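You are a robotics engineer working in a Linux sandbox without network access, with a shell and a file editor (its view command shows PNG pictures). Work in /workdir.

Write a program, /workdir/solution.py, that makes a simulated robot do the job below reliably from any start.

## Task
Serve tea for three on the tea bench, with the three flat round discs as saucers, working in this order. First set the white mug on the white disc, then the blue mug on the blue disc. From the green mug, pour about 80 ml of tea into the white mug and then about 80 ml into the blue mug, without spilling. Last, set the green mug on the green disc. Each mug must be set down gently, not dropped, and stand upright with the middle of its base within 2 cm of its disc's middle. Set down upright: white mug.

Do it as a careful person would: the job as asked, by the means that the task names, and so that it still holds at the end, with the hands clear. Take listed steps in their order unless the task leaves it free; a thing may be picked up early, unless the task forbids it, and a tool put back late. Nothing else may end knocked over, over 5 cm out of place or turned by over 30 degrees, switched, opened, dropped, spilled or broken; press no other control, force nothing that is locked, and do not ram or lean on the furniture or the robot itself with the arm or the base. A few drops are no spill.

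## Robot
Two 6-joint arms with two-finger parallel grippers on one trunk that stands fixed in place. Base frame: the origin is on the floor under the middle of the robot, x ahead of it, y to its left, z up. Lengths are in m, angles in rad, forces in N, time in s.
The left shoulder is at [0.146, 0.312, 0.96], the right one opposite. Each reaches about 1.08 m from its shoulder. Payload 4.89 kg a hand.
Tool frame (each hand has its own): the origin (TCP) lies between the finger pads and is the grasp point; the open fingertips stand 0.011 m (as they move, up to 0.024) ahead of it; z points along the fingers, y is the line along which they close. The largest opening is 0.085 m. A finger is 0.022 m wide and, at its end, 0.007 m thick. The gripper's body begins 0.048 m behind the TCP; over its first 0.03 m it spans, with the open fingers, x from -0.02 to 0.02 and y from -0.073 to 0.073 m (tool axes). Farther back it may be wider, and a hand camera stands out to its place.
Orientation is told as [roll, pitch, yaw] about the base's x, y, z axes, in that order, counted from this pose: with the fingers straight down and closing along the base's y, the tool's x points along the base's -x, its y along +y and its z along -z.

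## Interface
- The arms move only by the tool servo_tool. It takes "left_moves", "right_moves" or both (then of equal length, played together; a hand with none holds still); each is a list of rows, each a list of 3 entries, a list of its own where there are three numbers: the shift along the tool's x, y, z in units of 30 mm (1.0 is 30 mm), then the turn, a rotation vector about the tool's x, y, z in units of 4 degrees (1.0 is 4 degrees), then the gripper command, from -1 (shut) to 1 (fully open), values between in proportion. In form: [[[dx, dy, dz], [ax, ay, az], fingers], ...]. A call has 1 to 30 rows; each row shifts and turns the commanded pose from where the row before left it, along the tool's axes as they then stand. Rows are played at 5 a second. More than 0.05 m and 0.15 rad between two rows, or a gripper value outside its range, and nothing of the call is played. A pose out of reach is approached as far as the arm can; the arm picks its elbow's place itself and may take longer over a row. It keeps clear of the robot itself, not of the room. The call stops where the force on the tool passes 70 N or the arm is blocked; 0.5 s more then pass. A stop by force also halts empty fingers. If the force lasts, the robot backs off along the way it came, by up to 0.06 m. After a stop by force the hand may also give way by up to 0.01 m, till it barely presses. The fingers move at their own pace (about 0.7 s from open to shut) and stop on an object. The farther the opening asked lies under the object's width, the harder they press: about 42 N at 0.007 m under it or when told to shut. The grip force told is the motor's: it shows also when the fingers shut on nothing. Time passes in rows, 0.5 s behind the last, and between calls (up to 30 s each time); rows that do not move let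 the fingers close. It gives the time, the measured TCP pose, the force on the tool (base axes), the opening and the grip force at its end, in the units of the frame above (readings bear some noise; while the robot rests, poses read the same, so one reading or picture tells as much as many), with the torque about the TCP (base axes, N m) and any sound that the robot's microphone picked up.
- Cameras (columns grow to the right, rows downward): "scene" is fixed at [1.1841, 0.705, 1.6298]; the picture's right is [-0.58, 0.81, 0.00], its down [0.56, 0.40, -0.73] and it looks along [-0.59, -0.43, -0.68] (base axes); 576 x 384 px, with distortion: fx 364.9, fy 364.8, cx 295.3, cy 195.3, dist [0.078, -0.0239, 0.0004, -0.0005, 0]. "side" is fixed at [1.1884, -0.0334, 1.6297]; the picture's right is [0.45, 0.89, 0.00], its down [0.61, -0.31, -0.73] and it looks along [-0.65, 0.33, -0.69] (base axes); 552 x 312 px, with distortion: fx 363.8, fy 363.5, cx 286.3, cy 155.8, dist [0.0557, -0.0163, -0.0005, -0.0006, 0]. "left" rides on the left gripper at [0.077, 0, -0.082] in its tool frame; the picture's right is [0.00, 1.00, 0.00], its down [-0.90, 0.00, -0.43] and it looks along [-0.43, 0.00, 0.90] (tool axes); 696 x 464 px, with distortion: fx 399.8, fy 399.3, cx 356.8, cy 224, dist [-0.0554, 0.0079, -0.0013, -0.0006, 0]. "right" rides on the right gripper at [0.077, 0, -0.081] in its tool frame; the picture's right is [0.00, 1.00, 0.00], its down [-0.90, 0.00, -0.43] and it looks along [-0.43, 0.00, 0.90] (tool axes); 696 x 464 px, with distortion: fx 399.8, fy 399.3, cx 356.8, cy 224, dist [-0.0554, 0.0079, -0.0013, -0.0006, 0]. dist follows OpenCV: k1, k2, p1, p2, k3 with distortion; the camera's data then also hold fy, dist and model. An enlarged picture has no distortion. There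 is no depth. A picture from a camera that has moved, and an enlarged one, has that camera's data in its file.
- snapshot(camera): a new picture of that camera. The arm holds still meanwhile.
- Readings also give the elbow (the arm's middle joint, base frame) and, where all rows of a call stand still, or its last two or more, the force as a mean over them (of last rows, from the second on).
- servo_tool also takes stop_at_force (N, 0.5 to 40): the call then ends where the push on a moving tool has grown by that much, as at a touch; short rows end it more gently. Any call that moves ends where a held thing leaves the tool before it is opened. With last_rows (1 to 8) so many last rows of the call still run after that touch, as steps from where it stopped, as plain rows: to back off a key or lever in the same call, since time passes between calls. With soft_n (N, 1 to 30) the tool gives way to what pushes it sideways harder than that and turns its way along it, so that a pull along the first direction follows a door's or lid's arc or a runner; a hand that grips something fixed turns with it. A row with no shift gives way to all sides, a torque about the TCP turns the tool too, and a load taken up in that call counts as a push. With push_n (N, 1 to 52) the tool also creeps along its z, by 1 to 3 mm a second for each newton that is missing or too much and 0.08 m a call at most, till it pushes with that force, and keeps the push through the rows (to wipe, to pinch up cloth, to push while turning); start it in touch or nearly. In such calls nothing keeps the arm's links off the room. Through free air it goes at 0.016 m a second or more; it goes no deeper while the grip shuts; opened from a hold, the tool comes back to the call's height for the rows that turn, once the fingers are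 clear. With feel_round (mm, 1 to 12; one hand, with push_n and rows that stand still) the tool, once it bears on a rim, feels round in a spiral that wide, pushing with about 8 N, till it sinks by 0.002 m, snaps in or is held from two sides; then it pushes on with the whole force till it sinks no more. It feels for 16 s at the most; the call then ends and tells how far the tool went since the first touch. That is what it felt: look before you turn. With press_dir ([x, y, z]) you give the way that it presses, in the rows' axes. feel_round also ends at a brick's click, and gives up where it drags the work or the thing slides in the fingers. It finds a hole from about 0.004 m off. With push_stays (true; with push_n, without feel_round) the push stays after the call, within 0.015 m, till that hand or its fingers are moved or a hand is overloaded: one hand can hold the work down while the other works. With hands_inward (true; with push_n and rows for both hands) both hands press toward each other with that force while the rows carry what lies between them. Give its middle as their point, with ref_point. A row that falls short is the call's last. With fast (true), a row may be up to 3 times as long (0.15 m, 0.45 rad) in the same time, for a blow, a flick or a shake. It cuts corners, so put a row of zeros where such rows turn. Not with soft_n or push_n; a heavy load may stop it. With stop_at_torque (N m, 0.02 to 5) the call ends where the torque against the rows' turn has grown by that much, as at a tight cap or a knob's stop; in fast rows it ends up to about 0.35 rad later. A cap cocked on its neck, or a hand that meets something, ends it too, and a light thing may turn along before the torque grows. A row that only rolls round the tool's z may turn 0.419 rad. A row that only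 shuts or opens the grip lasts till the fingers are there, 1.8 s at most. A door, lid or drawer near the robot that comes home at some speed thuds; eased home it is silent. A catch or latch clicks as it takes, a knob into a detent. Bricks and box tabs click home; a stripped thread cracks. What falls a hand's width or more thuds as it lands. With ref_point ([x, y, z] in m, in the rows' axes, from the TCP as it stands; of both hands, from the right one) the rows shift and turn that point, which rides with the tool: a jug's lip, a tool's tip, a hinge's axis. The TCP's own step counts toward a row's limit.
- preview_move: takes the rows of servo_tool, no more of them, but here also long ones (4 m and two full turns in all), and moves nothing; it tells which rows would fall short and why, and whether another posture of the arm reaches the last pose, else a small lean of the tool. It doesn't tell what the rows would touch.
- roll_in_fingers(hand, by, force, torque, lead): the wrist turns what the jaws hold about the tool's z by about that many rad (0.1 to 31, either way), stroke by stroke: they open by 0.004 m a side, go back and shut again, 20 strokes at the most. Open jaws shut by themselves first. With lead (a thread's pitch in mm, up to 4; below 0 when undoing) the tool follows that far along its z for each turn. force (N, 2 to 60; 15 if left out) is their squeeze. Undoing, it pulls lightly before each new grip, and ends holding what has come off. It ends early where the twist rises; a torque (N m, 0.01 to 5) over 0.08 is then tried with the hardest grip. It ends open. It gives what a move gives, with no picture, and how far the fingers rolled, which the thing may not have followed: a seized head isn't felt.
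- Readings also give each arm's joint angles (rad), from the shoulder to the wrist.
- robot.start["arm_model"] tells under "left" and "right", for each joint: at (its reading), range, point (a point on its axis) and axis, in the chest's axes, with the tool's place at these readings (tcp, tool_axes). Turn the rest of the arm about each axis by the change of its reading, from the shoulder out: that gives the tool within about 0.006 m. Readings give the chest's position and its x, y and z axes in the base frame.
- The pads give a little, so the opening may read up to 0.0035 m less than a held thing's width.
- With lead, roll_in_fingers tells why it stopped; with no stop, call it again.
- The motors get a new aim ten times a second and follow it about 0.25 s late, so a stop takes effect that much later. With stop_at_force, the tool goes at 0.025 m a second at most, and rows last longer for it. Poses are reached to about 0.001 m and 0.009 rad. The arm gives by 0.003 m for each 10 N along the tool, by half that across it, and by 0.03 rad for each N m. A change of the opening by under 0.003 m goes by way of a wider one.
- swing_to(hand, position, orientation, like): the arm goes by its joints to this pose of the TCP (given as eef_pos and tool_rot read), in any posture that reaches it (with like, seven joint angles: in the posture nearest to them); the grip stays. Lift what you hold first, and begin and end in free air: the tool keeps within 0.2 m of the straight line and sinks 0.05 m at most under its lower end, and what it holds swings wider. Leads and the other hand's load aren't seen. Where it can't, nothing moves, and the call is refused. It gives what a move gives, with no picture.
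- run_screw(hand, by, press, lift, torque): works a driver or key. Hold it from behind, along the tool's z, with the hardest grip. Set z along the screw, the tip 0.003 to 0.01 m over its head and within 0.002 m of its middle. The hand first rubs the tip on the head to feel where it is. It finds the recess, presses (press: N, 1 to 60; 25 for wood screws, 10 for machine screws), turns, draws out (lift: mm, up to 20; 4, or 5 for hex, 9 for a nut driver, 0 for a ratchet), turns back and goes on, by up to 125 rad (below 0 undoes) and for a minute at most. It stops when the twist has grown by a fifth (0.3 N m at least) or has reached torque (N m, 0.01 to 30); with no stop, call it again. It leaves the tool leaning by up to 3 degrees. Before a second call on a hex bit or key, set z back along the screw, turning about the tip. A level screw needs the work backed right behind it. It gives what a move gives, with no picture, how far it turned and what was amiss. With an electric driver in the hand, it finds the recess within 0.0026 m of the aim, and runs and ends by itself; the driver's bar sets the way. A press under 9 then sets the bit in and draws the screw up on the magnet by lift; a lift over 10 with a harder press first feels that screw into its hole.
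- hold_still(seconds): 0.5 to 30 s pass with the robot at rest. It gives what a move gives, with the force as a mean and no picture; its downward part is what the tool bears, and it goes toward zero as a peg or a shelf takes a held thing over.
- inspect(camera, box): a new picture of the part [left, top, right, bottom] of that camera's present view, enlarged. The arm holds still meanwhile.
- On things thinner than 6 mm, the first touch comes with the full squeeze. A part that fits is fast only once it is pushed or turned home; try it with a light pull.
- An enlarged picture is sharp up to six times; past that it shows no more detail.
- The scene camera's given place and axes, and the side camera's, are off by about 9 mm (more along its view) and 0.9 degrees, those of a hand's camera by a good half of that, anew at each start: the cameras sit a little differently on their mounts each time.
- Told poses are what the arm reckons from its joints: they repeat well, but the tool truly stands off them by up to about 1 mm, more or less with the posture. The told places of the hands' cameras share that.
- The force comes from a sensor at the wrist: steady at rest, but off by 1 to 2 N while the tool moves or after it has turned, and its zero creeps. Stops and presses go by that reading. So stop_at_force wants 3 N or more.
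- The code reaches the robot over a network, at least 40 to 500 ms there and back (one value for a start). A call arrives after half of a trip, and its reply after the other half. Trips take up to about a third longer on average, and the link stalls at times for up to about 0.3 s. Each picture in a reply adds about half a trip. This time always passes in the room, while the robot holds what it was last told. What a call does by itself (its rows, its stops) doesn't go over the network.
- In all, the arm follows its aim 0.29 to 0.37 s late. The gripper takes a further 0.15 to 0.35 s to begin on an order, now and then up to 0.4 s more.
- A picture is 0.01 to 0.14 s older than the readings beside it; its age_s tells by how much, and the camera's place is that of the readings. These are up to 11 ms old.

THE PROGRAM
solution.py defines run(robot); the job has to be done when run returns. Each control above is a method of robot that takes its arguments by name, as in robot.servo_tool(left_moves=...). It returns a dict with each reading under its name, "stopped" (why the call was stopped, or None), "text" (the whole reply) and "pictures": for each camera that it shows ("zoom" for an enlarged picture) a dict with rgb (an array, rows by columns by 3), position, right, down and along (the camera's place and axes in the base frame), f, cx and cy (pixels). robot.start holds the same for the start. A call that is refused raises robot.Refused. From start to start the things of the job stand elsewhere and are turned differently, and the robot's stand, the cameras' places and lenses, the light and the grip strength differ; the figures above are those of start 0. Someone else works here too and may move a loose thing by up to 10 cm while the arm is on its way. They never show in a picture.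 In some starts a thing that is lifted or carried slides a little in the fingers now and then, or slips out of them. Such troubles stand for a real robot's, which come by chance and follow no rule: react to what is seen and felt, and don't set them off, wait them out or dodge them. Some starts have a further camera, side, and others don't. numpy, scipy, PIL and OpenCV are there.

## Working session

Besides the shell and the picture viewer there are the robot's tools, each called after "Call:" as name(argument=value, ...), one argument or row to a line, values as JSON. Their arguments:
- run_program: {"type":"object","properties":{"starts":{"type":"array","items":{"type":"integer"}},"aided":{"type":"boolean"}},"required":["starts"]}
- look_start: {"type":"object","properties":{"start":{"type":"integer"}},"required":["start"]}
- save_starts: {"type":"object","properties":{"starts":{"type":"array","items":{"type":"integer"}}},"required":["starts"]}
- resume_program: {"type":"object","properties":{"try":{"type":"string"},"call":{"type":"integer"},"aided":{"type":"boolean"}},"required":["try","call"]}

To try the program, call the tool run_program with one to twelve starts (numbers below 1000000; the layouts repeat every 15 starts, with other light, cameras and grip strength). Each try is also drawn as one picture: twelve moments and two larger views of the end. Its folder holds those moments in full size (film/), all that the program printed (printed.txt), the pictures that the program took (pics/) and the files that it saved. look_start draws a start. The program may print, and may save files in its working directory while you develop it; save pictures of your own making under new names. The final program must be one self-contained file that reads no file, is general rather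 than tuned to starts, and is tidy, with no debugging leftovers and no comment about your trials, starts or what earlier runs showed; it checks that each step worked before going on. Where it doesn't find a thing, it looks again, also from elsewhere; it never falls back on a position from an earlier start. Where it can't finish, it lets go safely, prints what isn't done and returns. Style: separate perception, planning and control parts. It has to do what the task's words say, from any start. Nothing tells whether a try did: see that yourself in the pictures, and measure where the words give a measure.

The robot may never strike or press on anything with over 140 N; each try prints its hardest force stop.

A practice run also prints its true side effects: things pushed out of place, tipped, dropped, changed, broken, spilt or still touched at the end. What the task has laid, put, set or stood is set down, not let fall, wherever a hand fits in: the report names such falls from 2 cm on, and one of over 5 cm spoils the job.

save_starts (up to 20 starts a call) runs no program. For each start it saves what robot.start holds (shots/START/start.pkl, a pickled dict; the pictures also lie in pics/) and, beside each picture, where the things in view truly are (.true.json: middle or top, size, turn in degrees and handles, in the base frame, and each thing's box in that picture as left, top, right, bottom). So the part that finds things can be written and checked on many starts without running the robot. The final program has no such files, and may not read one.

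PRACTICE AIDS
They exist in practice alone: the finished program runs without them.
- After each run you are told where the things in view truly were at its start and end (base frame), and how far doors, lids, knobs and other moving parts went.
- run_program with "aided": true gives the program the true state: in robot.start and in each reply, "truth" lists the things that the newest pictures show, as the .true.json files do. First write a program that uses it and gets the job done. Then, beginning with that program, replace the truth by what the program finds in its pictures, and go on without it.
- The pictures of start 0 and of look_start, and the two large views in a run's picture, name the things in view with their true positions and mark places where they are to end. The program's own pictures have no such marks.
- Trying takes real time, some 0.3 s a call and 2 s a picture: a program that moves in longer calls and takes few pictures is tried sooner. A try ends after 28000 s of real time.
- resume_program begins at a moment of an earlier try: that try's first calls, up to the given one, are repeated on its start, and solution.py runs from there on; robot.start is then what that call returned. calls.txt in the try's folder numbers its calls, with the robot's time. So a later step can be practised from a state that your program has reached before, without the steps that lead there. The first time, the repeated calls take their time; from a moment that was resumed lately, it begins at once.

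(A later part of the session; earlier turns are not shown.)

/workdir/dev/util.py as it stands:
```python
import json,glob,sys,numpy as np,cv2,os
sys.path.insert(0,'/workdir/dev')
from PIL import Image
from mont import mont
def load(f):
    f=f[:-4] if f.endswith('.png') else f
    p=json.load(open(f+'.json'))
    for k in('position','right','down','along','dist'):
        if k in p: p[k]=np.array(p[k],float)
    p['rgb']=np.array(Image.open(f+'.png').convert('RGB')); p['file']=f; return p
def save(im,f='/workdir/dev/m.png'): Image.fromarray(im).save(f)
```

```bash
cd /workdir; cat src/d_control.py; cat dev/dry3.py
```

```text
# ---------------------------------------------------------------------------
# Control
# ---------------------------------------------------------------------------

ROW_SECONDS = 0.2
MAX_ROWS = 30
BRISK = (0.22, 0.68)     # top speeds in m/s and rad/s
STEADY = (0.11, 0.35)
GENTLE = (0.04, 0.15)


class Trouble(Exception):
    """A step did not work."""


class Arm:
    """Moves one hand. Every call starts from the measured pose, so errors don't add up."""

    def __init__(self, robot, hand):
        self.robot, self.hand = robot, hand
        self.model = ArmModel(robot.start, hand)
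        self.reply = robot.start
        self.opening = WIDEST

    @property
    def pose(self):
        return tool_pose(self.reply, self.hand)

    @property
    def gap(self):
        return self.reply[self.hand + "_finger_gap"]

    @property
    def holding(self):
        return self.opening == 0 and self.gap > 0.003

    def play(self, poses, **options):
        """One row to each pose; returns why the call was stopped, or None."""
        rows = []
        for before, after in zip([self.pose, *poses], poses):
            step = np.linalg.inv(before) @ after
            spin = Rotation.from_matrix(step[:3, :3]).as_rotvec() / (4 * DEG)
            rows.append([np.round(step[:3, 3] / 0.03, 6).tolist(), np.round(spin, 6).tolist(),
                         2 * self.opening / WIDEST - 1])
        for part in np.array_split(np.arange(len(rows)), np.arange(len(rows) - MAX_ROWS, 0, -MAX_ROWS)[::-1]):
            try:
                self.reply = self.robot.servo_tool(**{self.hand + "_moves": [rows[k] for k in part]}, **options)
            except self.robot.Refused as refusal:
                return str(refusal)
            if self.reply["stopped"]:
                return self.reply["stopped"]
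        distance, angle = apart(poses[-1], self.pose)
        return "it fell short" if distance > 0.02 or angle > 4 * DEG else None

    def go(self, poses):
        stopped = self.play(poses)
        if stopped:
            raise Trouble(f"the {self.hand} arm stopped: {stopped}")

    def follow(self, poses, speed=BRISK):
        """Move through the poses, easing in and out."""
        path = [self.pose, *poses]
        seconds = [max(np.divide(apart(a, b), speed)) + 1e-6 for a, b in zip(path, path[1:])]
        marks = np.r_[0, np.cumsum(seconds)]
        calls = int(marks[-1] / ROW_SECONDS / (MAX_ROWS - 3)) + 1
        rows = int(np.ceil(marks[-1] / ROW_SECONDS / calls)) + 2
        pace = np.minimum(3, np.minimum(np.arange(rows) + 1, rows - np.arange(rows)))
        for call in range(calls):
            self.go(between(path, marks, (call + np.cumsum(pace) / pace.sum()) * marks[-1] / calls))

    def feel_to(self, pose, step, force):
        """Creep to a pose, ending at a touch; returns the distance that was left."""
        rows = min(MAX_ROWS, int(apart(self.pose, pose)[0] / step) + 1)
        self.play(between([self.pose, pose], [0, 1], np.arange(1, rows + 1) / rows), stop_at_force=force)
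        return apart(self.pose, pose)[0]

    def travel(self, goal, height):
        """Take the empty hand to a pose by way of a clear height, unwinding the wrist if need be."""
        first, last = (shift(max(0.0, height - pose[2, 3]) * Z) @ pose for pose in (self.pose, goal))
        twist, wanted = self.model.posture([first, last])[1]
        unwind = abs(wanted - twist) > 1.5
        if self.pose[2, 3] < height - 0.002 and (unwind or self.opening < WIDEST):
            self.follow([first])
        self.opening = WIDEST
        if unwind:
            rows = int(abs(wanted - twist) / 0.35) + 1
            self.go([self.pose @ turn(Z, (wanted - twist) * (row + 1) / rows) for row in range(rows)])
            first, twist = self.pose, wanted
        shares = np.linspace(0, 1, 9)
        across = [self.model.twisted(pose, twist + share * (wanted - twist))
                  for pose, share in zip(between([first, last], [0, 1], shares), shares)]
        self.follow(across + [goal])

    def open_to(self, opening):
        self.opening = opening
        self.play([self.pose])

    def rest(self, seconds):
        self.reply = self.robot.hold_still(seconds=seconds)
import os,sys,pickle,time,glob; sys.path.insert(0,'/workdir'); sys.path.insert(0,'/workdir/dev')
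import numpy as np, solution as S, dry2
from solution import *
from util import load
def tmug(t,c):
    h=(t['yaw']-180)*DEG; o=0.019 if c=='white' else 0.016
    return standing([t['centre'][0]+o*np.cos(h),t['centre'][1]+o*np.sin(h),0.8],wrapped(h))
class World(dry2.Fake):
    def __init__(s,n,seed=None):
        super().__init__(n); s.n=n; T=s.start['truth']; s.rng=np.random.default_rng(seed); s.seed=seed; s.ev=[]; s.shoved=set(); s.anytime=float(os.environ.get('ANY',0)); s.clear=float(os.environ.get('CLEAR',.008))
        mugs=sorted([t for t in T if 'mug' in t['name']],key=lambda t:(t['name']!='mug',t['centre'][1])); discs=sorted([t for t in T if 'disc' in t['name']],key=lambda t:t['centre'][1])
        s.mug={c:tmug(m,c) for c,m in zip(COLOURS,mugs)}; s.disc={c:shift([*d['centre'][:2],.806]) for c,d in zip(COLOURS,discs)}
        s.tea={'white':0,'blue':0,'green':220}; s.held=None; s.pics=0; s.calls=0
    def servo_tool(s,**kw):
        h='left' if 'left_moves' in kw else 'right'; stopped=None; s.calls+=1
        for row in kw[h+'_moves']:
            super().servo_tool(**{h+'_moves':[row]}); s.cur['clock']-=0.7; T=tool_pose(s.cur,h); gap=(row[2]+1)/2*.085
            if s.held and s.held[0]==h:
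                _,c,g=s.held; s.mug[c]=T@np.linalg.inv(g)
                if gap>0.02: s.held=None; s.ev.append('down'+(' HIGH' if s.mug[c][2,3]>.81 else ''))
                else:
                    gap=0.013; t=tilt_of(s.mug[c])
                    if c=='green' and t>0.1 and tea_kept(t,np.polyval(POUR_HEAD,t))<s.tea[c]:
                        o=min(('white','blue'),key=lambda o:gap_between(s.mug[o],s.mug[c]@shift([.04,0,.08]))); s.tea[o]+=s.tea[c]-tea_kept(t,np.polyval(POUR_HEAD,t)); s.tea[c]=tea_kept(t,np.polyval(POUR_HEAD,t))
                    floor=.806 if any(gap_between(d,s.mug[c])<.08 for d in s.disc.values()) else .8
                    if 'stop_at_force' in kw and s.mug[c][2,3]<floor: stopped='touch'
                    if s.seed is not None and s.rng.random()<0.004 and s.mug[c][2,3]<.83 and s.mug[c][0,3]>.63:
                        s.held=None; gap=0; s.mug[c]=standing([*s.mug[c][:2,3],floor],heading_of(s.mug[c])+s.rng.normal()*.1); stopped='left the tool'; s.ev.append('SLIP')
                    elif s.seed is not None and s.rng.random()<0.005:
                        s.held=(h,c,g@turn(Y,s.rng.uniform(0,.3))@shift([0.003,0,-.003])); s.ev.append('SLIDE')
            elif gap<0.01:
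                for c in COLOURS:
                    if np.linalg.norm(moved(s.mug[c],[-.07,0,.07])-T[:3,3])<0.015: s.held=(h,c,np.linalg.inv(s.mug[c])@T); gap=.013; s.ev.append(f'{c}:{h[0]}{np.arccos(-T[2,2])/DEG:.0f}/{wrapped(heading_of(T)+np.pi-heading_of(s.mug[c]))/DEG:.0f}'); s.held=(h,c,pinch(SHAPES[c],np.arccos(-T[2,2])))
            elif s.seed is not None:
                for c in COLOURS:
                    near=np.linalg.norm(s.mug[c][:3,3]-T[:3,3])<0.15 and c not in s.shoved
                    if not (near or s.rng.random()<s.anytime): continue
                    s.shoved.add(c)
                    for _ in range(20):
                        a=s.rng.uniform(0,7); new=shift(s.rng.uniform(.05,.1)*np.array([np.cos(a),np.sin(a),0]))@s.mug[c]@turn(Z,s.rng.uniform(-.3,.3)); new[2,3]=.8
                        P=np.concatenate([s.job.scene.clutter]+[mug_posts(SHAPES[o],s.mug[o]) for o in COLOURS if o!=c])
                        if len(s.job.scene.spots) and new[0,3]>.64 and room_around_mug(SHAPES[c],new[None],P)>s.clear and min(gap_between(d,new) for d in s.disc.values())>.092: s.mug[c]=new; s.ev.append('MOVE '+c+str((new[:2,3]*100).round().astype(int))); break
            s.cur[h+'_finger_gap']=gap
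            for c in COLOURS:
                P=mug_posts(SHAPES[c],s.mug[c])
                if s.held and s.held[1]==c: continue
                hit=np.linalg.norm(moved(s.mug[c],[-.07,0,.07])-T[:3,3])>0.03 and room_around(placed_balls(T[None],HAND_BALLS),P)<-0.002
                if s.held and s.held[0]==h and tilt_of(s.mug[s.held[1]])<.3: hit|=room_around_mug(SHAPES[s.held[1]],s.mug[s.held[1]][None],P)<0
                if hit and s.ev[-1:]!=['HIT '+c]: s.ev.append('HIT '+c)
            if stopped: break
        s.cur['stopped']=stopped; s.cur['clock']+=0.9
        return s.cur
    def snapshot(s,camera):
        p=dict(s.start['pictures'][camera]); C=tool_pose(s.cur,camera)@s.job.cameras[camera].told
        p['right'],p['down'],p['along'],p['position']=C[:3].T
        fs=sorted(glob.glob(f'/workdir/runs/009_start{s.n}/pics/*{camera}.png'))
        p['rgb']=load(fs[1])['rgb'] if fs and s.pics<2 else np.full_like(p['rgb'],200)
        s.pics+=1; return {'pictures':{camera:p}}
def go(n,seed=None):
    W=World(n,seed)
    ok=lambda v,P,near,reach,r,z,f: P if np.abs(P[:2,3]-near[:2]).max()<reach and v.shows(circle(P,r,z)[0]).mean()>f else None
    S.fit_mount=lambda p,t:t; S.find_bench=lambda v:0.8
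    S.find_mug=lambda v,c,near,reach,old=None: ok(v,W.mug[c],near,reach,.04,.08,.6)
    S.find_disc=lambda v,c,near,reach: ok(v,W.disc[c],near,reach,.05,0,.35)
    S.find_held=lambda v,sh,g: W.mug[W.held[1]]
    S.tea_volume=lambda v,sh,P: W.tea[min(COLOURS,key=lambda c:apart(P,W.mug[c])[0])] or None
    S.print=lambda t: W.ev.append('['+t.replace('Trying again, as ','')+']') if 'holds about' not in t else None
    t0=time.time(); W.job=j=Job(W)
    try: j.work()
    except NotFound as e: print('NOTFOUND',e)
    j.finish()
    good=all(gap_between(W.mug[c],W.disc[c])<.015 for c in COLOURS) and all(abs(W.tea[c]-80)<13 for c in COLOURS[:2])
    if not good or seed is None or os.environ.get('V') or 'HIGH' in ' '.join(W.ev) or 'HIT' in ' '.join(W.ev): print(n,seed,'OK ' if good else 'FAIL','clock %.0f pics %d calls %d cpu %.0f'%(W.cur['clock'],W.pics,W.calls,time.time()-t0),' '.join(W.ev)[:900],flush=True)
if __name__=='__main__':
    for a in sys.argv[1:]: go(*map(int,a.split(':')))
```

```bash
cd /workdir; cat src/a_common.py src/c_plan.py
```

```text
"""Serve tea for three: set two mugs on their discs, pour into both, set the third down.

Parts: geometry, perception (model fits to the hand cameras' pictures), planning
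(grips, routes and the pour), control (the arms) and the job that ties them together.
Poses are 4 x 4 matrices in the base frame; lengths are in m, angles in rad.
"""
from dataclasses import dataclass
from itertools import product

import cv2
import numpy as np
from scipy import ndimage
from scipy.spatial.transform import Rotation, Slerp

# ---------------------------------------------------------------------------
# Geometry
# ---------------------------------------------------------------------------

DEG = np.pi / 180
X, Y, Z = np.eye(3)
FINGERS_DOWN = np.diag([-1.0, 1.0, -1.0])
HANDS = ("left", "right")
COLOURS = ("white", "blue", "green")


@dataclass(frozen=True)
class Shape:
    """A kind of mug. Its frame: origin in the middle of the base, z up, handle toward -x."""
    height: float
    rim: float        # radius of the middle line of the rounded rim
    bead: float       # half the thickness of the rim
    shine: int        # 1 where the rim is lighter than its surroundings, -1 where darker
    bore: float       # inner radius at the base
    floor: float      # height of the inner bottom
    handle: tuple     # (radius, height) along the handle's outer face, from the top down
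    bow: tuple        # (radius, height) of the middle of the handle's upper bend

    @property
    def radius(self):
        return self.rim + self.bead

    def bore_at(self, height):
        return self.bore + 0.025 * height

    def millilitres(self, level):
        return 1e6 * np.pi * self.bore_at((self.floor + level) / 2) ** 2 * (level - self.floor)


CHINA = Shape(0.095, 0.0382, 0.0017, 1, 0.034, 0.004,
              ((0.046, 0.081), (0.053, 0.083), (0.061, 0.080), (0.069, 0.073),
               (0.075, 0.063), (0.077, 0.053)), (0.054, 0.060))
ENAMEL = Shape(0.080, 0.0429, 0.0013, -1, 0.038, 0.003,
               ((0.046, 0.069), (0.053, 0.071), (0.061, 0.070), (0.068, 0.066),
                (0.073, 0.059), (0.075, 0.051)), (0.054, 0.051))
SHAPES = {"white": CHINA, "blue": ENAMEL, "green": ENAMEL}
HANDLE_WIDTH = 0.014
DISC_RADIUS = 0.0495
DISC_HEIGHT = 0.006
WIDEST = 0.085          # the largest opening of the fingers


def shift(offset):
    pose = np.eye(4)
    pose[:3, 3] = offset
    return pose


def turn(axis, angle):
    pose = np.eye(4)
    pose[:3, :3] = cv2.Rodrigues(np.asarray(axis, float) * angle)[0]
    return pose


def nudged(values):
    """A rigid motion from a shift and a rotation vector."""
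    return shift(values[:3]) @ turn(values[3:], 1.0)


def moved(pose, points):
    return np.asarray(points) @ pose[:3, :3].T + pose[:3, 3]


def unit(vectors):
    return vectors / np.maximum(np.linalg.norm(vectors, axis=-1, keepdims=True), 1e-12)


def wrapped(angle):
    return (angle + np.pi) % (2 * np.pi) - np.pi


def standing(place, heading):
    return shift(place) @ turn(Z, heading)


def heading_of(pose):
    return np.arctan2(-pose[0, 1], pose[1, 1])


def tilt_of(pose):
    return np.arccos(np.clip(pose[2, 2], -1, 1))


def apart(a, b):
    """Distance and angle between two poses."""
    cosine = (np.trace(a[:3, :3].T @ b[:3, :3]) - 1) / 2
    return np.linalg.norm(a[:3, 3] - b[:3, 3]), np.arccos(np.clip(cosine, -1, 1))


def gap_between(a, b):
    """Level distance between two poses."""
    return np.linalg.norm(a[:2, 3] - b[:2, 3])


def between(poses, marks, wanted):
    """Poses at the wanted marks along a path whose poses lie at the given marks."""
    poses = np.asarray(poses)
    wanted = np.clip(wanted, marks[0], marks[-1])
    result = np.tile(np.eye(4), (len(wanted), 1, 1))
    result[:, :3, :3] = Slerp(marks, Rotation.from_matrix(poses[:, :3, :3]))(wanted).as_matrix()
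    for axis in range(3):
        result[:, axis, 3] = np.interp(wanted, marks, poses[:, axis, 3])
    return result


def spokes(count):
    angles = np.arange(count) * 2 * np.pi / count
    return np.stack([np.cos(angles), np.sin(angles), 0 * angles], axis=1)


def leaning(lean):
    """Tool with its camera on top and its fingers raised from straight down toward +x."""
    return turn(Y, -lean) @ turn(X, np.pi)


# ---------------------------------------------------------------------------
# Planning
# ---------------------------------------------------------------------------

CARRY_LIFT = 0.019      # a carried mug's base over the bench
STAND_OFF = 0.05        # the open hand waits this far back from a handle
ROOM_WANTED = 0.025     # passing closer than this to anything costs extra
ROOM_NEEDED = 0.003
SNAP_PACE = 7 * DEG     # tilt per row at the start and the end of a pour
POUR_PACE = 2.2 * DEG   # and while the tea runs
POUR_HEAD = (0.0035, 0.0056)  # how high it then stands over the lip: per rad of tilt, and constant

# The hand as balls (x, y, z, radius) in the tool frame: fingers, knuckles, body, wrist, camera.
HAND_BALLS = np.array(
    [(0, side * y, z, r) for side in (-1, 1)
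     for y, z, r in ((0.026, 0.008, 0.014), (0.030, -0.012, 0.016), (0.042, -0.034, 0.018),
                     (0.045, -0.060, 0.021), (0.018, -0.045, 0.021))]
    + [(0, 0, z, 0.039) for z in (-0.095, -0.125, -0.16, -0.2, -0.245)]
    + [(0.082, 0, -0.092, 0.03)])


class ArmModel:
    """Closed-form posture of a six-joint arm with an offset wrist, elbow up."""

    def __init__(self, start, hand):
        model = start["arm_model"][hand]
        points = np.array(model["point"]) + start["chest position"]
        self.base, shoulder, _, elbow, wrist, knuckle, _ = points
        across = unit(np.array(model["axis"][1]))
        self.upper = np.linalg.norm(np.cross(elbow - shoulder, across))
        self.fore = np.linalg.norm(np.cross(wrist - elbow, across))
        self.offset = (knuckle - self.base) @ across
        hand_span = np.array(model["tcp"]) + start["chest position"] - knuckle
        self.link = np.linalg.norm(np.cross(hand_span, model["axis"][6]))
        self.tool = abs(hand_span @ model["axis"][6])
        self.twist_limit = min(np.abs(model["range"][6])) - 0.03

    def bearing(self, points):
        """Heading of the arm's plane when its last links stand over these points."""
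        way = np.asarray(points)[..., :2] - self.base[:2]
        sine = self.offset / np.maximum(np.linalg.norm(way, axis=-1), abs(self.offset))
        return np.arctan2(way[..., 1], way[..., 0]) - np.arcsin(sine)

    def posture(self, tools):
        """For tool poses: reach to spare (below 0: out of range), last joint's angle, wrist balls."""
        tools = np.asarray(tools).reshape(-1, 4, 4)
        along = tools[:, :3, 2]
        flange = tools[:, :3, 3] - self.tool * along
        bearing = self.bearing(flange)
        across = np.stack([-np.sin(bearing), np.cos(bearing), 0 * bearing], axis=1)
        link = np.cross(along, across)
        bend = np.linalg.norm(link, axis=1)
        knuckle = flange - self.link * unit(link)
        wrist = knuckle - self.offset * across
        span = np.linalg.norm(wrist - self.base, axis=1)
        twist = np.arctan2(np.sum(link * tools[:, :3, 1], axis=1),
                           -np.sum(link * tools[:, :3, 0], axis=1))
        spare = np.minimum(self.upper + self.fore - 0.006 - span, span - 0.17)
        spare[bend < 0.4] = -1.0
        centres = np.stack([knuckle, (knuckle + wrist) / 2, wrist], axis=1)
        return spare, twist, np.concatenate([centres, np.full((len(tools), 3, 1), 0.05)], axis=2)

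    def twisted(self, tool, twist):
        """The tool pose rolled about its own axis so that the last joint stands at twist."""
        return tool @ turn(Z, twist - self.posture(tool)[1][0])

    def strain(self, tools, posts, slack=0.0):
        """Cost of passing through these tool poses; infinite if out of range or in collision.

        Slack, up to 1, gives up the safety margins, for a move that has to begin at their edge.
        """
        tools = np.asarray(tools)
        spare, twist, wrist = self.posture(tools)
        spare_twist = self.twist_limit - np.abs(twist).max()
        if min(spare.min() / 0.012, spare_twist / 0.05) < -slack or np.ptp(twist) > np.pi:
            return np.inf
        balls = np.concatenate([placed_balls(tools, HAND_BALLS), wrist], axis=1)
        return (crowding(room_around(balls, posts) + 0.005 * slack)
                + 40 * max(0.0, 0.04 - spare.min()) + 10 * max(0.0, 0.03 - spare_twist))


def placed_balls(poses, balls):
    centres = np.einsum("nij,bj->nbi", poses[:, :3, :3], balls[:, :3]) + poses[:, None, :3, 3]
    return np.concatenate([centres, np.broadcast_to(balls[:, 3:], (len(poses), len(balls), 1))], 2)


def mug_posts(shape, pose):
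    """A standing mug as upright posts (x, y, top, radius): its body and its handle."""
    posts = [(0, 0, shape.height, shape.radius)]
    posts += [(0.004 - radius, 0, height, 0.008) for radius, height in shape.handle[1::2]]
    return placed_balls(pose[None], np.array(posts))[0]


def posts_near(balls, posts):
    low, high = balls[..., :2].min(axis=(0, 1)), balls[..., :2].max(axis=(0, 1))
    return posts[np.all((posts[:, :2] > low - 0.13) & (posts[:, :2] < high + 0.13), axis=1)]


def room_around(balls, posts):
    """Least distance between balls (x, y, z, radius) and posts (x, y, top, radius)."""
    balls = balls.reshape(-1, 1, 4)
    posts = posts_near(balls, posts)
    aside = np.maximum(np.linalg.norm(balls[..., :2] - posts[:, :2], axis=2) - posts[:, 3], 0)
    above = np.maximum(balls[..., 2] - posts[:, 2], 0)
    return (np.hypot(aside, above) - balls[..., 3]).min(initial=np.inf)


def room_around_mug(shape, poses, posts):
    """Least distance between an upright mug at these poses and the posts."""
    parts = placed_balls(poses, np.array([(0, 0, 0, shape.radius), (-0.06, 0, 0.015, 0.016)]))
    parts = parts.reshape(-1, 1, 4)
    posts = posts_near(parts, posts)
    aside = np.linalg.norm(parts[..., :2] - posts[:, :2], axis=2) - posts[:, 3] - parts[..., 3]
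    return np.maximum(aside, parts[..., 2] - posts[:, 2]).min(initial=np.inf)


def crowding(room):
    return np.inf if room < ROOM_NEEDED else 4 * max(0.0, 1 - room / ROOM_WANTED) ** 2


def plan_view(model, place, point):
    """Tool pose that looks ahead and down, with this point of the hand (a pose) at the place."""
    heading = min(0.0, model.bearing(place) - 15 * DEG)
    return standing(place, heading) @ leaning(50 * DEG) @ shift(-point[:3, 3])


def pinch(shape, lean):
    """Tool pose in the mug's frame with the pads across the handle's upper bend.

    There the handle bears on the whole width of the pads, which keeps a full mug level.
    """
    radius, height = shape.bow
    upward = 0.011 - 0.018 * np.sin(78 * DEG - lean)
    return shift([-radius, 0, height]) @ leaning(lean) @ shift([upward, 0, -0.025])


def backed_off(tool, distance=STAND_OFF):
    return tool @ shift([0, 0, -distance])


def way_in(tool):
    return [backed_off(tool, distance) for distance in (STAND_OFF, STAND_OFF / 2, 0)]


def overlook(tool):
    """Where the open hand first stops to look at a mug that it is to take with this tool pose."""
    return shift(0.08 * Z) @ backed_off(tool)


def headings_at(model, place, mug):
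    """Headings that a held mug can take at a place without the wrist passing its end stop."""
    side = np.sign(wrapped(heading_of(mug) - model.bearing(mug[:3, 3])))
    return model.bearing(place) + side * np.arange(12, 80, 6) * DEG


def plan_set_down(model, mug, grip, place, posts):
    """Best (cost, heading) to stand a held mug on a place."""
    return min((model.strain(way_in(standing(place, heading) @ grip), posts) + abs(heading), heading)
               for heading in headings_at(model, place, mug))


def plan_spot(model, shape, mug, grip, spots, posts):
    """The nearest of the spots with room to stand a held mug on, or None."""
    for spot in spots[np.argsort(np.linalg.norm(spots - mug[:3, 3], axis=1))]:
        if room_around_mug(shape, standing(spot, heading_of(mug))[None], posts) > ROOM_WANTED \
                and plan_set_down(model, mug, grip, spot, posts)[0] < 2:
            return spot
    return None


def plan_pour(model, mug, grip, target, mouth, deepest, posts):
    """Best (cost, heading, side) to pour into a target's mouth and to look into it from beside."""
    options = []
    for heading, side in product(headings_at(model, mouth, mug), (-1, 1)):
        site = standing(mouth, heading)
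        poses = np.array([beside(site, side)] + [pouring(site, target, tilt) for tilt in np.linspace(0, deepest, 4)])
        cost = model.strain(poses @ grip, posts) + crowding(room_around_mug(ENAMEL, poses[:1], posts) + 0.005)
        options.append((cost + abs(heading) + 2 * gap_between(poses[0], mug), heading, side))
    return min(options)


def plan_grip(models, shape, mug, place, pours, posts, attempt):
    """Choose (hand, lean, swing) to take a mug to a place, with these pours on the way.

    Swing turns the hand about the mug's axis; the closing fingers turn the mug along.
    Later attempts favour other leans, for another view and another hold.
    """
    favourite = (50, 50, 42, 58, 34)[attempt % 5]
    options = []
    for (hand, model), lean, swing in product(models.items(), (50, 42, 34, 26, 58),
                                              (0, -3, 3, -6, 6, -9, 9, -13, 13)):
        held = mug @ turn(Z, swing * DEG)
        grip = pinch(shape, lean * DEG)
        cost = abs(lean - favourite) / 16 + abs(swing) / 8
        cost += model.strain(way_in(held @ grip) + [overlook(held @ grip), shift(CARRY_LIFT * Z) @ held @ grip], posts)
        options.append((cost, hand, lean * DEG, swing * DEG))
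    best, choice = np.inf, None
    for cost, hand, lean, swing in sorted(options):
        if cost >= best:
            break
        held, grip = mug @ turn(Z, swing), pinch(shape, lean)
        cost += plan_set_down(models[hand], held, grip, place, posts)[0] / 2
        cost += sum(plan_pour(models[hand], held, grip, *pour, posts)[0] for pour in pours) / 2
        if cost < best:
            best, choice = cost, (hand, lean, swing)
    return choice


def plan_carry(model, shape, grip, start, goal, posts):
    """Upright mug poses from start to goal: round the posts if there is room, else over them."""
    a, b = start[:3, 3], goal[:3, 3]
    sides = [wrapped(heading_of(pose) - model.bearing(pose[:3, 3])) for pose in (start, goal)]
    lanes = min(a[0], b[0]) - np.arange(0, 0.21, 0.04)
    detours = [[]] + [[(x, a[1]), (x, b[1])] for x in lanes]
    detours += [[(a[:2] + b[:2]) / 2 + step] for step in product(np.arange(-0.2, 0.21, 0.05), repeat=2)]
    tightest = min(room_around_mug(shape, pose[None], posts) for pose in (start, goal))
    bonus = max(0.0, 2 * ROOM_NEEDED - tightest)
    low = min(a[2], b[2])
    best, route = np.inf, None
    for level, detour in product(sorted({low, max(a[2], b[2]), low + 0.1}), detours):
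        corners = np.array([a] + [(*xy, level) for xy in (a[:2], *detour, b[:2])] + [b])
        marks = np.r_[0, np.cumsum(np.linalg.norm(np.diff(corners, axis=0), axis=1) + 1e-6)]
        cost = 3 * marks[-1] + 10 * (level - low)
        if cost >= best:
            continue
        steps = np.linspace(0, marks[-1], int(marks[-1] / 0.012) + 2)
        places = np.stack([np.interp(steps, marks, corners[:, k]) for k in range(3)], axis=1)
        headings = model.bearing(places) + np.interp(steps, marks[[1, -2]], sides)
        poses = np.array([standing(*pair) for pair in zip(places, headings)])
        cost += crowding(room_around_mug(shape, poses, posts) + bonus)
        if cost < best:
            cost += model.strain(poses @ grip, posts, slack=1.0)
        if cost < best:
            best, route = cost, poses
    return route


def pouring(site, target, tilt, ahead=0.0):
    """Pose of the tea mug tilted over a mug's mouth (site: the mouth's middle, x along the pour).

    As it tilts, its lip comes as low as the target's rim and handle allow, to keep the stream short.
    """
    over_base = ENAMEL.height * np.cos(tilt)
    over_rim = (ahead + target.radius) / max(np.tan(tilt), 0.1)
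    over_handle = over_base - target.height + target.handle[1][1]
    over = np.clip(over_rim, over_handle, over_base + 0.003) + np.interp(tilt, (0, 30 * DEG), (0.03, 0.004))
    return site @ shift([ahead, 0, over]) @ turn(Y, tilt) @ shift([-ENAMEL.radius, 0, -ENAMEL.height])


def beside(site, side):
    """Pose of a held mug from which its hand's camera sees down past it to the site."""
    return site @ shift([0, side * 0.115, 0.03])


def tea_kept(tilt, head):
    """Millilitres in the tea mug when, at this tilt, the tea stands this high over the lip."""
    heights, step = np.linspace(ENAMEL.floor, ENAMEL.height, 150, endpoint=False, retstep=True)
    radii = ENAMEL.bore_at(heights)
    surface = ENAMEL.height + head / np.cos(tilt)
    wet = np.arccos(np.clip((ENAMEL.rim - (surface - heights - step / 2) / np.tan(tilt)) / radii, -1, 1))
    return 1e6 * step * np.sum(radii ** 2 * (wet - np.sin(wet) * np.cos(wet)))


def tilt_keeping(millilitres, flowing):
    """The tilt at which this much tea just reaches the lip or, if flowing, runs over it steadily."""
    tilts = np.arange(80, 2, -0.5) * DEG
    return np.interp(millilitres, [tea_kept(tilt, flowing * np.polyval(POUR_HEAD, tilt)) for tilt in tilts], tilts)


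def plan_tilts(held, wanted):
    """A pour as rows of (tilt, lip's place past the mouth's middle), the first short of flowing.

    A trickle clings to the mug's wall and a gush overshoots, so the flow is started and cut
    briskly and is moderate in between. Then the mug moves on until its wet wall is over the mouth.
    """
    brink = max(0.0, tilt_keeping(held, False) - 8 * DEG)
    corners = [brink, tilt_keeping(held, True), tilt_keeping(held - wanted, True)]
    marks = np.r_[0, np.cumsum(np.diff(corners) / (SNAP_PACE, POUR_PACE))]
    rising = np.interp(np.arange(marks[-1], -1, -1)[::-1], marks, corners)
    falling = np.r_[np.arange(corners[-1] - SNAP_PACE, 3 * DEG, -SNAP_PACE), 3 * DEG, 0]
    onward = np.interp(range(len(falling)), (0, 1, 2), (0.005, 0.02, 0.025))
    return [(tilt, 0.0) for tilt in rising] + list(zip(falling, onward))
```

```bash
cd /workdir; cat src/b_see.py
```

```text
# ---------------------------------------------------------------------------
# Perception
# ---------------------------------------------------------------------------

def sample(image, pixels):
    return ndimage.map_coordinates(image, [pixels[..., 1], pixels[..., 0]], order=1, mode="nearest")


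def told_pose(picture):
    pose = np.eye(4)
    pose[:3] = np.stack([picture[key] for key in ("right", "down", "along", "position")], axis=1)
    return pose


def tool_pose(reply, hand):
    pose = shift(reply[hand + "_eef_pos"])
    pose[:3, :3] = Rotation.from_euler("xyz", reply[hand + "_tool_rot"]).as_matrix() @ FINGERS_DOWN
    return pose


class View:
    """A hand camera's picture, with the parts that the fingers or a held mug cover marked."""

    def __init__(self, picture, tool, mount):
        self.picture, self.tool, self.pose = picture, tool, tool @ mount
        self.eye = self.pose[:3, 3]
        self.rgb = cv2.GaussianBlur(np.asarray(picture["rgb"], np.float32), (0, 0), 0.7)
        red, green, blue = np.moveaxis(self.rgb / np.percentile(self.rgb, 75), 2, 0)
        self.grey, self.pale = (red + green + blue) / 3, blue
        self.vivid = np.maximum(green, blue) - red
        self.free = np.pad(np.ones(np.subtract(red.shape, 6), np.uint8), 3)

    def pixels(self, points):
        local = (np.asarray(points) - self.eye) @ self.pose[:3, :3]
        x, y = np.moveaxis(np.clip(local[..., :2] / np.maximum(local[..., 2:], 1e-3), -1.5, 1.5), -1, 0)
        k1, k2, p1, p2, k3 = self.picture.get("dist", np.zeros(5))
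        r2 = x * x + y * y
        gain = 1 + r2 * (k1 + r2 * (k2 + r2 * k3))
        u = x * gain + 2 * p1 * x * y + p2 * (r2 + 2 * x * x)
        v = y * gain + 2 * p2 * x * y + p1 * (r2 + 2 * y * y)
        return np.stack([self.picture["cx"] + u * self.picture["f"],
                         self.picture["cy"] + v * self.picture.get("fy", self.picture["f"])], axis=-1)

    def normals(self, points, tangents):
        """Directions in the picture that point to the left of the tangents."""
        return unit(self.pixels(points + 1e-4 * tangents) - self.pixels(points))[..., ::-1] * (1, -1)

    def cover(self, points):
        cv2.fillConvexPoly(self.free, cv2.convexHull(self.pixels(points).astype(np.int32)), 0)

    def cover_fingers(self, gap):
        tip = 0.025 - 0.013 * (gap / WIDEST) ** 2
        for side in (-1, 1):
            finger = product((-0.012, 0.012), (gap / 2 - 0.001, gap / 2 + 0.015), (-0.04, tip))
            self.cover(moved(self.tool, np.array(list(finger)) * (1, side, 1)))
            link = product((-0.02, 0.02), (gap / 2, 0.08), (-0.06, tip - 0.045))
            self.cover(moved(self.tool, np.array(list(link)) * (1, side, 1)))

    def cover_mug(self, shape, pose):
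        self.cover(np.r_[circle(pose, shape.radius + 0.002, shape.height)[0], circle(pose, shape.bore + 0.005, 0)[0]])
        handle = product((-shape.bore, -shape.handle[-1][0]), (-0.009, 0.009), (0.03, shape.handle[1][1]))
        self.cover(moved(pose, list(handle)))

    def shows(self, points):
        return sample(self.free, self.pixels(points)) > 0

    def shades(self, image, points):
        """The image's values at those of the points that show."""
        return sample(image, self.pixels(points))[self.shows(points)]

    def tint(self, colour):
        """A grey-scale image in which things of this colour are brighter than the bench."""
        return self.pale if colour == "white" else self.vivid


def fit_edges(view, image, outline, spread, reaches, faint=0.02, least=0.8):
    """Fit a model to the edges in an image; returns its values and the share of it that was met.

    outline(values) gives points and tangents, the brighter side on the tangent's left.
    spread is how far from zero each value may be expected; reaches are in pixels.
    Hidden parts count as missed once less than the share `least` of the outline shows.
    """
    spread = np.asarray(spread, float)
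    values = np.zeros(len(spread))
    for reach in reaches:
        points, tangents = outline(values * spread)
        pixels, normals = view.pixels(points), view.normals(points, tangents)
        steps = np.arange(-reach, reach + 0.1, 0.2)
        spots = pixels[:, None] + steps[:, None] * normals[:, None]
        rise = sample(image, spots + 0.8 * normals[:, None]) - sample(image, spots - 0.8 * normals[:, None])
        best = np.argmax(rise * (1 - 0.4 * (steps / (reach + 2)) ** 2), axis=1)
        shown = view.shows(points)
        trust = shown * (np.abs(steps[best]) < reach - 0.1) * np.clip(rise[np.arange(len(best)), best] / faint - 0.5, 0, 1)
        slopes = np.stack([np.sum((view.pixels(outline((values + nudge) * spread)[0]) - pixels) * normals, 1) / 0.01
                           for nudge in 0.01 * np.eye(len(spread))], axis=1)
        change = np.zeros(len(spread))
        for scale in np.geomspace(reach, max(0.5, reach / 6), 4):
            weights = trust / (1 + ((steps[best] - slopes @ change) / scale) ** 2) ** 2
            change = np.linalg.solve(slopes.T * weights @ slopes + np.eye(len(spread)),
                                     slopes.T * weights @ steps[best] - values)
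        values += change
    met = trust * (np.abs(steps[best] - slopes @ change) < 1.2)
    fit_edges.last = (pixels, normals, steps[best], slopes @ change, trust)  # DEV
    return values * spread, met.sum() / max(shown.sum(), least * len(shown))


# Straight edges of an open finger in the tool frame, in mm: the light strip and the dark pad.
FINGER_EDGES = (((11, 44.1, -25), (11, 44.1, 7), 14), ((11, 49.2, -1), (11, 49.2, -25), 10),
                ((11, 48.2, -26.35), (11, 45.1, -26.35), 4), ((7, 47.7, -26.35), (7, 45.1, -26.35), 3),
                ((7, 42.6, 11), (-7, 42.6, 11), 7), ((-10.95, 42.6, 6), (-10.95, 42.6, -23), 10),
                ((11, 44.1, 10.95), (11, 42.9, 10.95), 3))


def fit_mount(picture, told):
    """The camera's true pose on its hand, from a picture of the open fingers; None if unclear."""
    points = np.concatenate([np.linspace(a, b, count) * (1, side, 1) / 1000
                             for side in (-1, 1) for a, b, count in FINGER_EDGES])
    tangents = np.concatenate([np.tile(unit(np.subtract(a, b)) * (side, 1, side), (count, 1))
                               for side in (-1, 1) for a, b, count in FINGER_EDGES])
    view = View(picture, np.eye(4), told)
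    normals = view.normals(points, tangents)
    offsets = np.array(list(product(range(-13, 14), range(-13, 14), range(-26, 27, 2)))) / 1000
    pixels = view.pixels(points - (offsets @ told[:3, :3].T)[:, None])
    rise = sample(view.grey, pixels + 3 * normals) - sample(view.grey, pixels - 3 * normals)
    rough = told @ shift(offsets[np.argmax(np.clip(rise, -0.3, 0.3).sum(axis=1))])
    values, met = fit_edges(view, view.grey,
                            lambda values: (moved(told @ np.linalg.inv(rough @ nudged(values)), points), tangents),
                            [0.02] * 6, (6, 4, 2, 2))
    return rough @ nudged(values) if met > 0.6 else None


def circle(pose, radius, height, count=72):
    """Points and tangents of a circle about a pose's z axis, its inside to the left from above."""
    return moved(pose, radius * spokes(count) + height * Z), np.cross(Z, spokes(count)) @ pose[:3, :3].T


def rim_outline(shape, pose, eye):
    """The inner and outer edge of a mug's rim: a dark bead on enamel, a light one on china."""
    points, tangents = circle(pose, shape.rim, shape.height - shape.bead)
    outward = unit(np.cross(tangents, eye - points))
    return (np.r_[points + shape.bead * outward, points - shape.bead * outward],
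            shape.shine * np.r_[tangents, -tangents])


def ring_places(view, image, height, edges, middle, reach, faint, count=6):
    """Likeliest (score, x, y) of a level ring whose edges are (radius, +1 if brighter inside)."""
    pitch = 0.0015
    half, margin = np.ceil(np.divide(reach, pitch)).astype(int) * np.ones(2, int), int(0.052 / pitch)
    xs, ys = (middle[k] + pitch * np.arange(-half[k] - margin, half[k] + margin + 1) for k in (0, 1))
    plane = np.stack([*np.meshgrid(xs, ys, indexing="ij"), np.full((len(xs), len(ys)), height)], axis=2)
    pixels = view.pixels(plane).astype(np.float32)
    shown = cv2.remap(view.free, pixels, None, cv2.INTER_NEAREST).astype(np.float32)
    slope_x, slope_y = np.gradient(cv2.GaussianBlur(cv2.remap(image, pixels, None, cv2.INTER_LINEAR), (0, 0), 0.6))
    scale = shown / (np.hypot(slope_x, slope_y) + faint)
    total, seen = np.zeros((2, *(2 * half + 1)), np.float32)
    for (radius, sense), (cosine, sine, _) in product(edges, spokes(48).tolist()):
        i, j = margin + round(radius * cosine / pitch), margin + round(radius * sine / pitch)
        part = np.s_[i:i + total.shape[0], j:j + total.shape[1]]
        total -= (sense * cosine * slope_x[part] + sense * sine * slope_y[part]) * scale[part]
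        seen += shown[part]
    score = total / np.maximum(seen, 30 * len(edges))
    peaks = np.argwhere((score == ndimage.maximum_filter(score, 15)) & (score > 0.15))
    return sorted(((score[i, j], xs[i + margin], ys[j + margin]) for i, j in peaks), reverse=True)[:count]


def colour_at(view, points):
    """The name of the colour that most of these points show, or None."""
    pixels = view.pixels(points)[view.shows(points)]
    if len(pixels) < 5:
        return None
    rgb = view.rgb[pixels[:, 1].astype(int), pixels[:, 0].astype(int)]
    hue, saturation, value = cv2.cvtColor(rgb[None] / 255, cv2.COLOR_RGB2HSV)[0].T
    shares = {"white": np.mean((saturation < 0.2) & (value > 0.4)),
              "blue": np.mean((saturation > 0.22) & (hue > 178) & (hue < 255)),
              "green": np.mean((saturation > 0.22) & (hue > 80) & (hue < 170))}
    colour = max(shares, key=shares.get)
    return colour if shares[colour] > 0.5 else None


def is_disc(view, colour, pose):
    """Whether a ring is filled with one flat colour, unlike a mug's mouth, which darkens inward."""
    middle, margin, around = (circle(pose, radius, 0)[0] for radius in (0.025, 0.046, 0.055))
    if colour_at(view, np.r_[middle, margin]) != colour:
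        return False
    middle, margin, around = (view.shades(view.tint(colour), ring) for ring in (middle, margin, around))
    if min(len(margin), len(around)) < 5:
        return False
    DBG.append((colour + ' disc', pose[:3, 3], np.median(margin) - np.median(around), np.percentile(np.abs(middle - np.median(margin)), 70) if len(middle) else 0))  # DEV
    uneven = np.abs(middle - np.median(margin)) > 0.1
    return np.median(margin) > np.median(around) - 0.01 and uneven.sum() <= 0.3 * len(middle)


def find_disc(view, colour, near, reach, leeway=0.002):
    """Pose of a disc's top within reach of near, and within about leeway of its height; or None."""
    image = view.tint(colour)
    for _, x, y in ring_places(view, image, near[2], [(DISC_RADIUS, 1)], near, reach, 0.006):
        rough = np.array([x, y, near[2]])
        values, met = fit_edges(view, image, lambda values: circle(shift(rough + values), DISC_RADIUS, 0),
                                [0.01, 0.01, leeway], (4, 2, 2), faint=0.012, least=0.45)
        pose = shift(rough + values)
        if met > 0.62 and is_disc(view, colour, pose):
            return pose
    return None


def handle_points(shape, poses, aside):
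    """Points down the handle's outer face, this far to its side, for each of the mug's poses."""
    radius, height = ndimage.zoom(np.array(shape.handle[:-1]), (3, 1), order=1).T
    points = np.stack([-radius, np.full_like(radius, aside), height], axis=1)
    return np.array([moved(pose, points) for pose in poses])


def find_handle(view, colour, pose):
    """The mug's pose turned about its axis to where a handle of its colour shows, or None."""
    shape = SHAPES[colour]
    images = [view.pale] if colour == "white" else [view.vivid, -view.grey]
    poses = [pose @ turn(Z, angle) for angle in np.arange(0, 360, 0.5) * DEG]
    steps = []
    for side in (-1, 1):
        inner, outer = (handle_points(shape, poses, side * (HANDLE_WIDTH / 2 + d)) for d in (-0.002, 0.002))
        step = np.max([sample(image, view.pixels(inner)) - sample(image, view.pixels(outer)) for image in images], 0)
        steps.append(np.mean(step / (np.abs(step) + 0.06) * view.shows(outer), axis=1))
    score = ndimage.gaussian_filter1d(np.min(steps, axis=0) + np.mean(steps, axis=0), 1.5, mode="wrap") / 2
    peaks = np.flatnonzero((score == ndimage.maximum_filter1d(score, 21, mode="wrap")) & (score > 0.4))
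    for peak in sorted(peaks, key=score.__getitem__, reverse=True):
        if colour_at(view, handle_points(shape, [poses[peak]], 0)[0]) == colour:
            DBG.append((colour + ' handle', pose[:3, 3], score[peak], peak / 2))  # DEV
            return poses[peak]
    return None


def has_dark_rim(view, pose, shape):
    """Whether a dark line runs round the mouth, as on the enamel mugs."""
    rings = [circle(pose, shape.rim + extra, shape.height - shape.bead)[0] for extra in np.linspace(0, 0.009, 10)]
    shades = sample(view.grey, view.pixels(rings))[:, view.shows(rings[-1])]
    return shades.size > 0 and np.median(shades[-1] - shades.min(axis=0)) > 0.09


def find_mug(view, colour, near, reach, known=None):
    """Pose of a mug that stands upright within reach of near, or None.

    Its rim's outer edge may be lost in glare, and its handle may be hidden if the rim is
    still where it was known to be.
    """
    shape = SHAPES[colour]
    edges = [(shape.rim + side * 0.0018, side * shape.shine) for side in (-1, 1)]
    for _, x, y in ring_places(view, view.pale, near[2] + shape.height - shape.bead, edges, near, reach, 0.012):
        rough = np.array([x, y, near[2]])
        widest = max(5, 0.006 * view.picture["f"] / np.linalg.norm(rough - view.eye))
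        values, met = fit_edges(view, view.pale, lambda values: rim_outline(shape, shift(rough + values), view.eye),
                                [0.01, 0.01, 0.004], (widest, 0.7 * widest, 3, 2, 2))
        place = shift(rough + values)
        DBG.append((colour + ' mug', rough + values, _, met))  # DEV
        glare = np.mean(sample(view.rgb[..., 2], view.pixels(circle(place, shape.radius + 0.002, shape.height)[0])) > 248)
        if met < 0.55 - 0.25 * glare or has_dark_rim(view, place, shape) != (shape.shine < 0):
            continue
        familiar = known is not None and gap_between(place, known) < 0.015
        cut_off = view.shows(circle(place, shape.rim, shape.height)[0]).mean() < 0.9
        pose = None if familiar and cut_off else find_handle(view, colour, place)
        if pose is not None:
            return pose
        if familiar:
            return place @ turn(Z, heading_of(known))
    return None


def find_held(view, shape, grip):
    """Pose of the mug in the fingers, which may have slid and swung between the pads; or None."""
    def placed(motion):
        return view.tool @ motion @ np.linalg.inv(grip)

    swings = np.array([turn(Y, angle) for angle in np.arange(-45, 20, 1.5) * DEG])
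    slides = np.array([shift([x, 0, z]) for x, z in product(np.arange(-0.02, 0.021, 0.002), repeat=2)])
    motions = (slides[:, None] @ swings).reshape(-1, 4, 4)
    rim = np.c_[circle(np.eye(4), shape.rim, shape.height - shape.bead, 48)[0], np.ones(48)]
    ridge = shape.shine * (cv2.GaussianBlur(view.pale, (0, 0), 2) - cv2.GaussianBlur(view.pale, (0, 0), 8))
    ridge *= view.free / (np.abs(ridge) + 0.08)
    scores = sample(ridge, view.pixels(rim @ placed(motions)[:, :3].transpose(0, 2, 1))).mean(axis=1)
    rough = motions[np.argmax(scores)]
    values, met = fit_edges(view, view.pale, lambda values: rim_outline(shape, placed(nudged(values) @ rough), view.eye),
                            [0.005, 0.001, 0.005, 0.01, 0.1, 0.01], (6, 4, 2, 2))
    DBG.append((scores.max(), met))  # DEV
    return placed(nudged(values) @ rough) if met > 0.5 else None


def shore(shape, pose, level):
    """Points and tangents where a level surface, this high on a mug's axis, meets its wall."""
    points, tangents = circle(pose, shape.bore_at(level), level)
    excess = points[:, 2] - moved(pose, level * Z)[2]
    return points - np.outer(excess / pose[2, 2], pose[:3, 2]), -tangents


def through_mouth(shape, pose, eye, points):
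    """Which of these points inside a mug can be seen from the eye."""
    eye, points = (moved(np.linalg.inv(pose), each) for each in (eye, points))
    crossing = points + (eye - points) * (shape.height - points[..., 2:]) / (eye[2] - points[..., 2:])
    return np.linalg.norm(crossing[..., :2], axis=-1) < shape.bore


def tea_volume(view, shape, pose):
    """Millilitres in a mug that is nearly upright, from the tea's edge on the wall; or None."""
    if tilt_of(pose) > 18 * DEG:
        return None
    levels = np.arange(shape.floor + 0.004, shape.height - 0.01, 0.0002)
    points = np.array([shore(shape, pose, level)[0] for level in levels])
    shown = view.shows(points) & through_mouth(shape, pose, view.eye, points)
    shade = np.log(sample(view.pale, view.pixels(points)) + 0.15)
    step = np.clip(shade[6:] - shade[:-6], -0.3, 0.3) * (shown[6:] & shown[:-6])
    score = ndimage.gaussian_filter1d(step.sum(axis=1) / np.maximum(shown[:-6].sum(axis=1), 14), 1)
    DBG.append(score)  # DEV
    level = levels[np.argmax(score) + 3]
    surface = circle(pose, shape.bore - 0.008, level)[0]
    surface = surface[through_mouth(shape, pose, view.eye, surface)]
    brown = np.sum(view.shades(view.vivid, surface) < -0.15 * view.shades(view.grey, surface))
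    return shape.millilitres(level) if score.max() > 0.07 and brown > max(3, len(surface) / 4) else None


class Camera:
    """The camera on one hand. It learns how it sits on its mount from the open fingers."""

    def __init__(self, robot, hand):
        self.robot, self.hand = robot, hand
        picture = robot.start["pictures"][hand]
        self.told = np.linalg.inv(tool_pose(robot.start, hand)) @ told_pose(picture)
        self.mount = fit_mount(picture, self.told)

    def view(self, gap):
        picture = self.robot.snapshot(camera=self.hand)["pictures"][self.hand]
        if self.mount is None and gap > WIDEST - 0.001:
            self.mount = fit_mount(picture, self.told)
        view = View(picture, told_pose(picture) @ np.linalg.inv(self.told),
                    self.told if self.mount is None else self.mount)
        view.cover_fingers(gap)
        return view


def field_of(view, height):
    """Middle and reach of the part of a level plane that a view covers well."""
    distance = (height - view.eye[2]) / view.pose[2, 2]
    return view.eye + distance * view.pose[:3, 2], 0.8 * distance


def find_bench(view):
    """Height of the bench, from the apparent size of a coloured disc; or None."""
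    rings = [(*ring, height) for height in view.eye[2] - np.geomspace(0.3, 0.75, 20)
             for ring in ring_places(view, view.vivid, height, [(DISC_RADIUS, 1)], *field_of(view, height), 0.05, 1)]
    for (_, *place), colour in product(sorted(rings, reverse=True)[:3], ("blue", "green")):
        disc = find_disc(view, colour, place, 0.02, leeway=0.03)
        if disc is not None:
            return disc[2, 3] - DISC_HEIGHT
    return None


class Scene:
    """What is known of the bench. Things are keyed (colour, "mug" or "disc")."""
    THINGS = tuple((colour, kind) for kind in ("mug", "disc") for colour in COLOURS)

    def __init__(self):
        self.bench = None
        self.poses = {}
        self.ranges = {}                    # from how far each thing was measured
        self.tea = {}                       # millilitres that the last view showed in each mug
        self.clutter = np.zeros((0, 4))     # posts round whatever else stands on the bench
        self.spots = np.zeros((0, 2))       # places on the bench with room for a mug

    def missing(self):
        return [thing for thing in self.THINGS if thing not in self.poses]

    def forget(self, thing):
        self.poses.pop(thing, None)

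    def update(self, view, held=None):
        """Take in a view; returns the things seen in it. Discs are sought round the known mugs."""
        if self.bench is None:
            self.bench = find_bench(view)
        seen = set()
        if self.bench is None:
            return seen
        for thing in self.THINGS:
            colour, kind = thing
            if thing == (held, "mug"):
                continue
            old = self.poses.get(thing)
            height = self.bench + self.step_under(thing)
            area = field_of(view, height) if old is None else (np.r_[old[:2, 3], height], 0.13)
            pose = find_disc(view, colour, *area) if kind == "disc" else find_mug(view, colour, *area, old)
            if pose is not None:
                seen.add(thing)
                self.note(thing, pose, np.linalg.norm(pose[:3, 3] - view.eye))
            if kind == "mug" and thing in self.poses:
                self.tea[colour] = None if pose is None else tea_volume(view, SHAPES[colour], pose)
                view.cover_mug(SHAPES[colour], self.poses[thing] if pose is None else pose)
        if seen:
            self.bench = np.average([pose[2, 3] - self.step_under(thing) for thing, pose in self.poses.items()],
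                                    weights=[self.ranges[thing] ** -4 for thing in self.poses])
        return seen

    def note(self, thing, pose, distance):
        """Keep a new pose unless an older one, seen from nearer, agrees with it."""
        old = self.poses.get(thing)
        if old is None or distance < max(0.35, self.ranges[thing]) or gap_between(old, pose) > 0.025 * distance:
            self.poses[thing], self.ranges[thing] = pose, distance

    def step_under(self, thing):
        """How far a thing's pose should lie over the bench: a disc's top, or a mug's base."""
        pose = self.poses.get(thing)
        on_disc = pose is not None and any(kind == "disc" and gap_between(pose, disc) < DISC_RADIUS
                                           for (_, kind), disc in self.poses.items())
        return DISC_HEIGHT if on_disc or thing[1] == "disc" else 0.0

    def saucer(self, colour):
        return np.r_[self.poses[colour, "disc"][:2, 3], self.bench + DISC_HEIGHT]

    def mouth(self, colour):
        thing = (colour, "mug")
        return np.r_[self.poses[thing][:2, 3], self.bench + self.step_under(thing) + SHAPES[colour].height]

    def chart(self, views):
        """Mark the free bench and the dark things on it, such as appliances, from wide views."""
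        pitch = 0.01
        cells = np.stack(np.meshgrid(np.arange(0.2, 1.3, pitch), np.arange(-1.1, 1.1, pitch), [self.bench],
                                     indexing="ij"), axis=-1)[:, :, 0]
        shown, light, dark = np.zeros((3, *cells.shape[:2]))
        for view in views:
            for colour in COLOURS:
                view.cover_mug(SHAPES[colour], self.poses[colour, "mug"])
            shade = sample(view.rgb.min(axis=2) / np.percentile(view.rgb, 75), view.pixels(cells))
            shown += view.shows(cells)
            light += view.shows(cells) & (shade > 0.55)
            dark += view.shows(cells) & (shade < 0.36)
        known = np.any([np.linalg.norm(cells - pose[:3, 3], axis=2) < 0.06 for pose in self.poses.values()], axis=0)
        top = ndimage.binary_opening((light > shown / 2) | known, iterations=5)
        behind_bench = np.cumsum(top, axis=0) * pitch > 0.12       # which the floor is not
        blocked = behind_bench & (dark >= np.maximum(shown, 1) / 2) & ~known
        border = cells[blocked & ~ndimage.binary_erosion(blocked)]
        self.clutter = np.c_[border + 0.25 * Z, np.full(len(border), pitch / 2)]
        self.spots = cells[ndimage.distance_transform_edt(top) * pitch > 0.07, :2]

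    def posts(self, but):
        """Everything that stands on the bench but one mug, as posts (x, y, top, radius)."""
        return np.concatenate([self.clutter] + [mug_posts(SHAPES[colour], pose) for (colour, kind), pose
                                                in self.poses.items() if kind == "mug" and colour != but])

    def free_spots(self):
        """Places on the bench itself, off the discs."""
        discs = np.array([self.saucer(colour) for colour in COLOURS])
        spots = self.spots[np.linalg.norm(self.spots[:, None] - discs[:, :2], axis=2).min(axis=1) > 0.1]
        return np.c_[spots, np.full(len(spots), self.bench)]

    def seated(self, colour):
        mug, disc = (self.poses.get((colour, kind)) for kind in ("mug", "disc"))
        return mug is not None and disc is not None and gap_between(mug, disc) < 0.013
```

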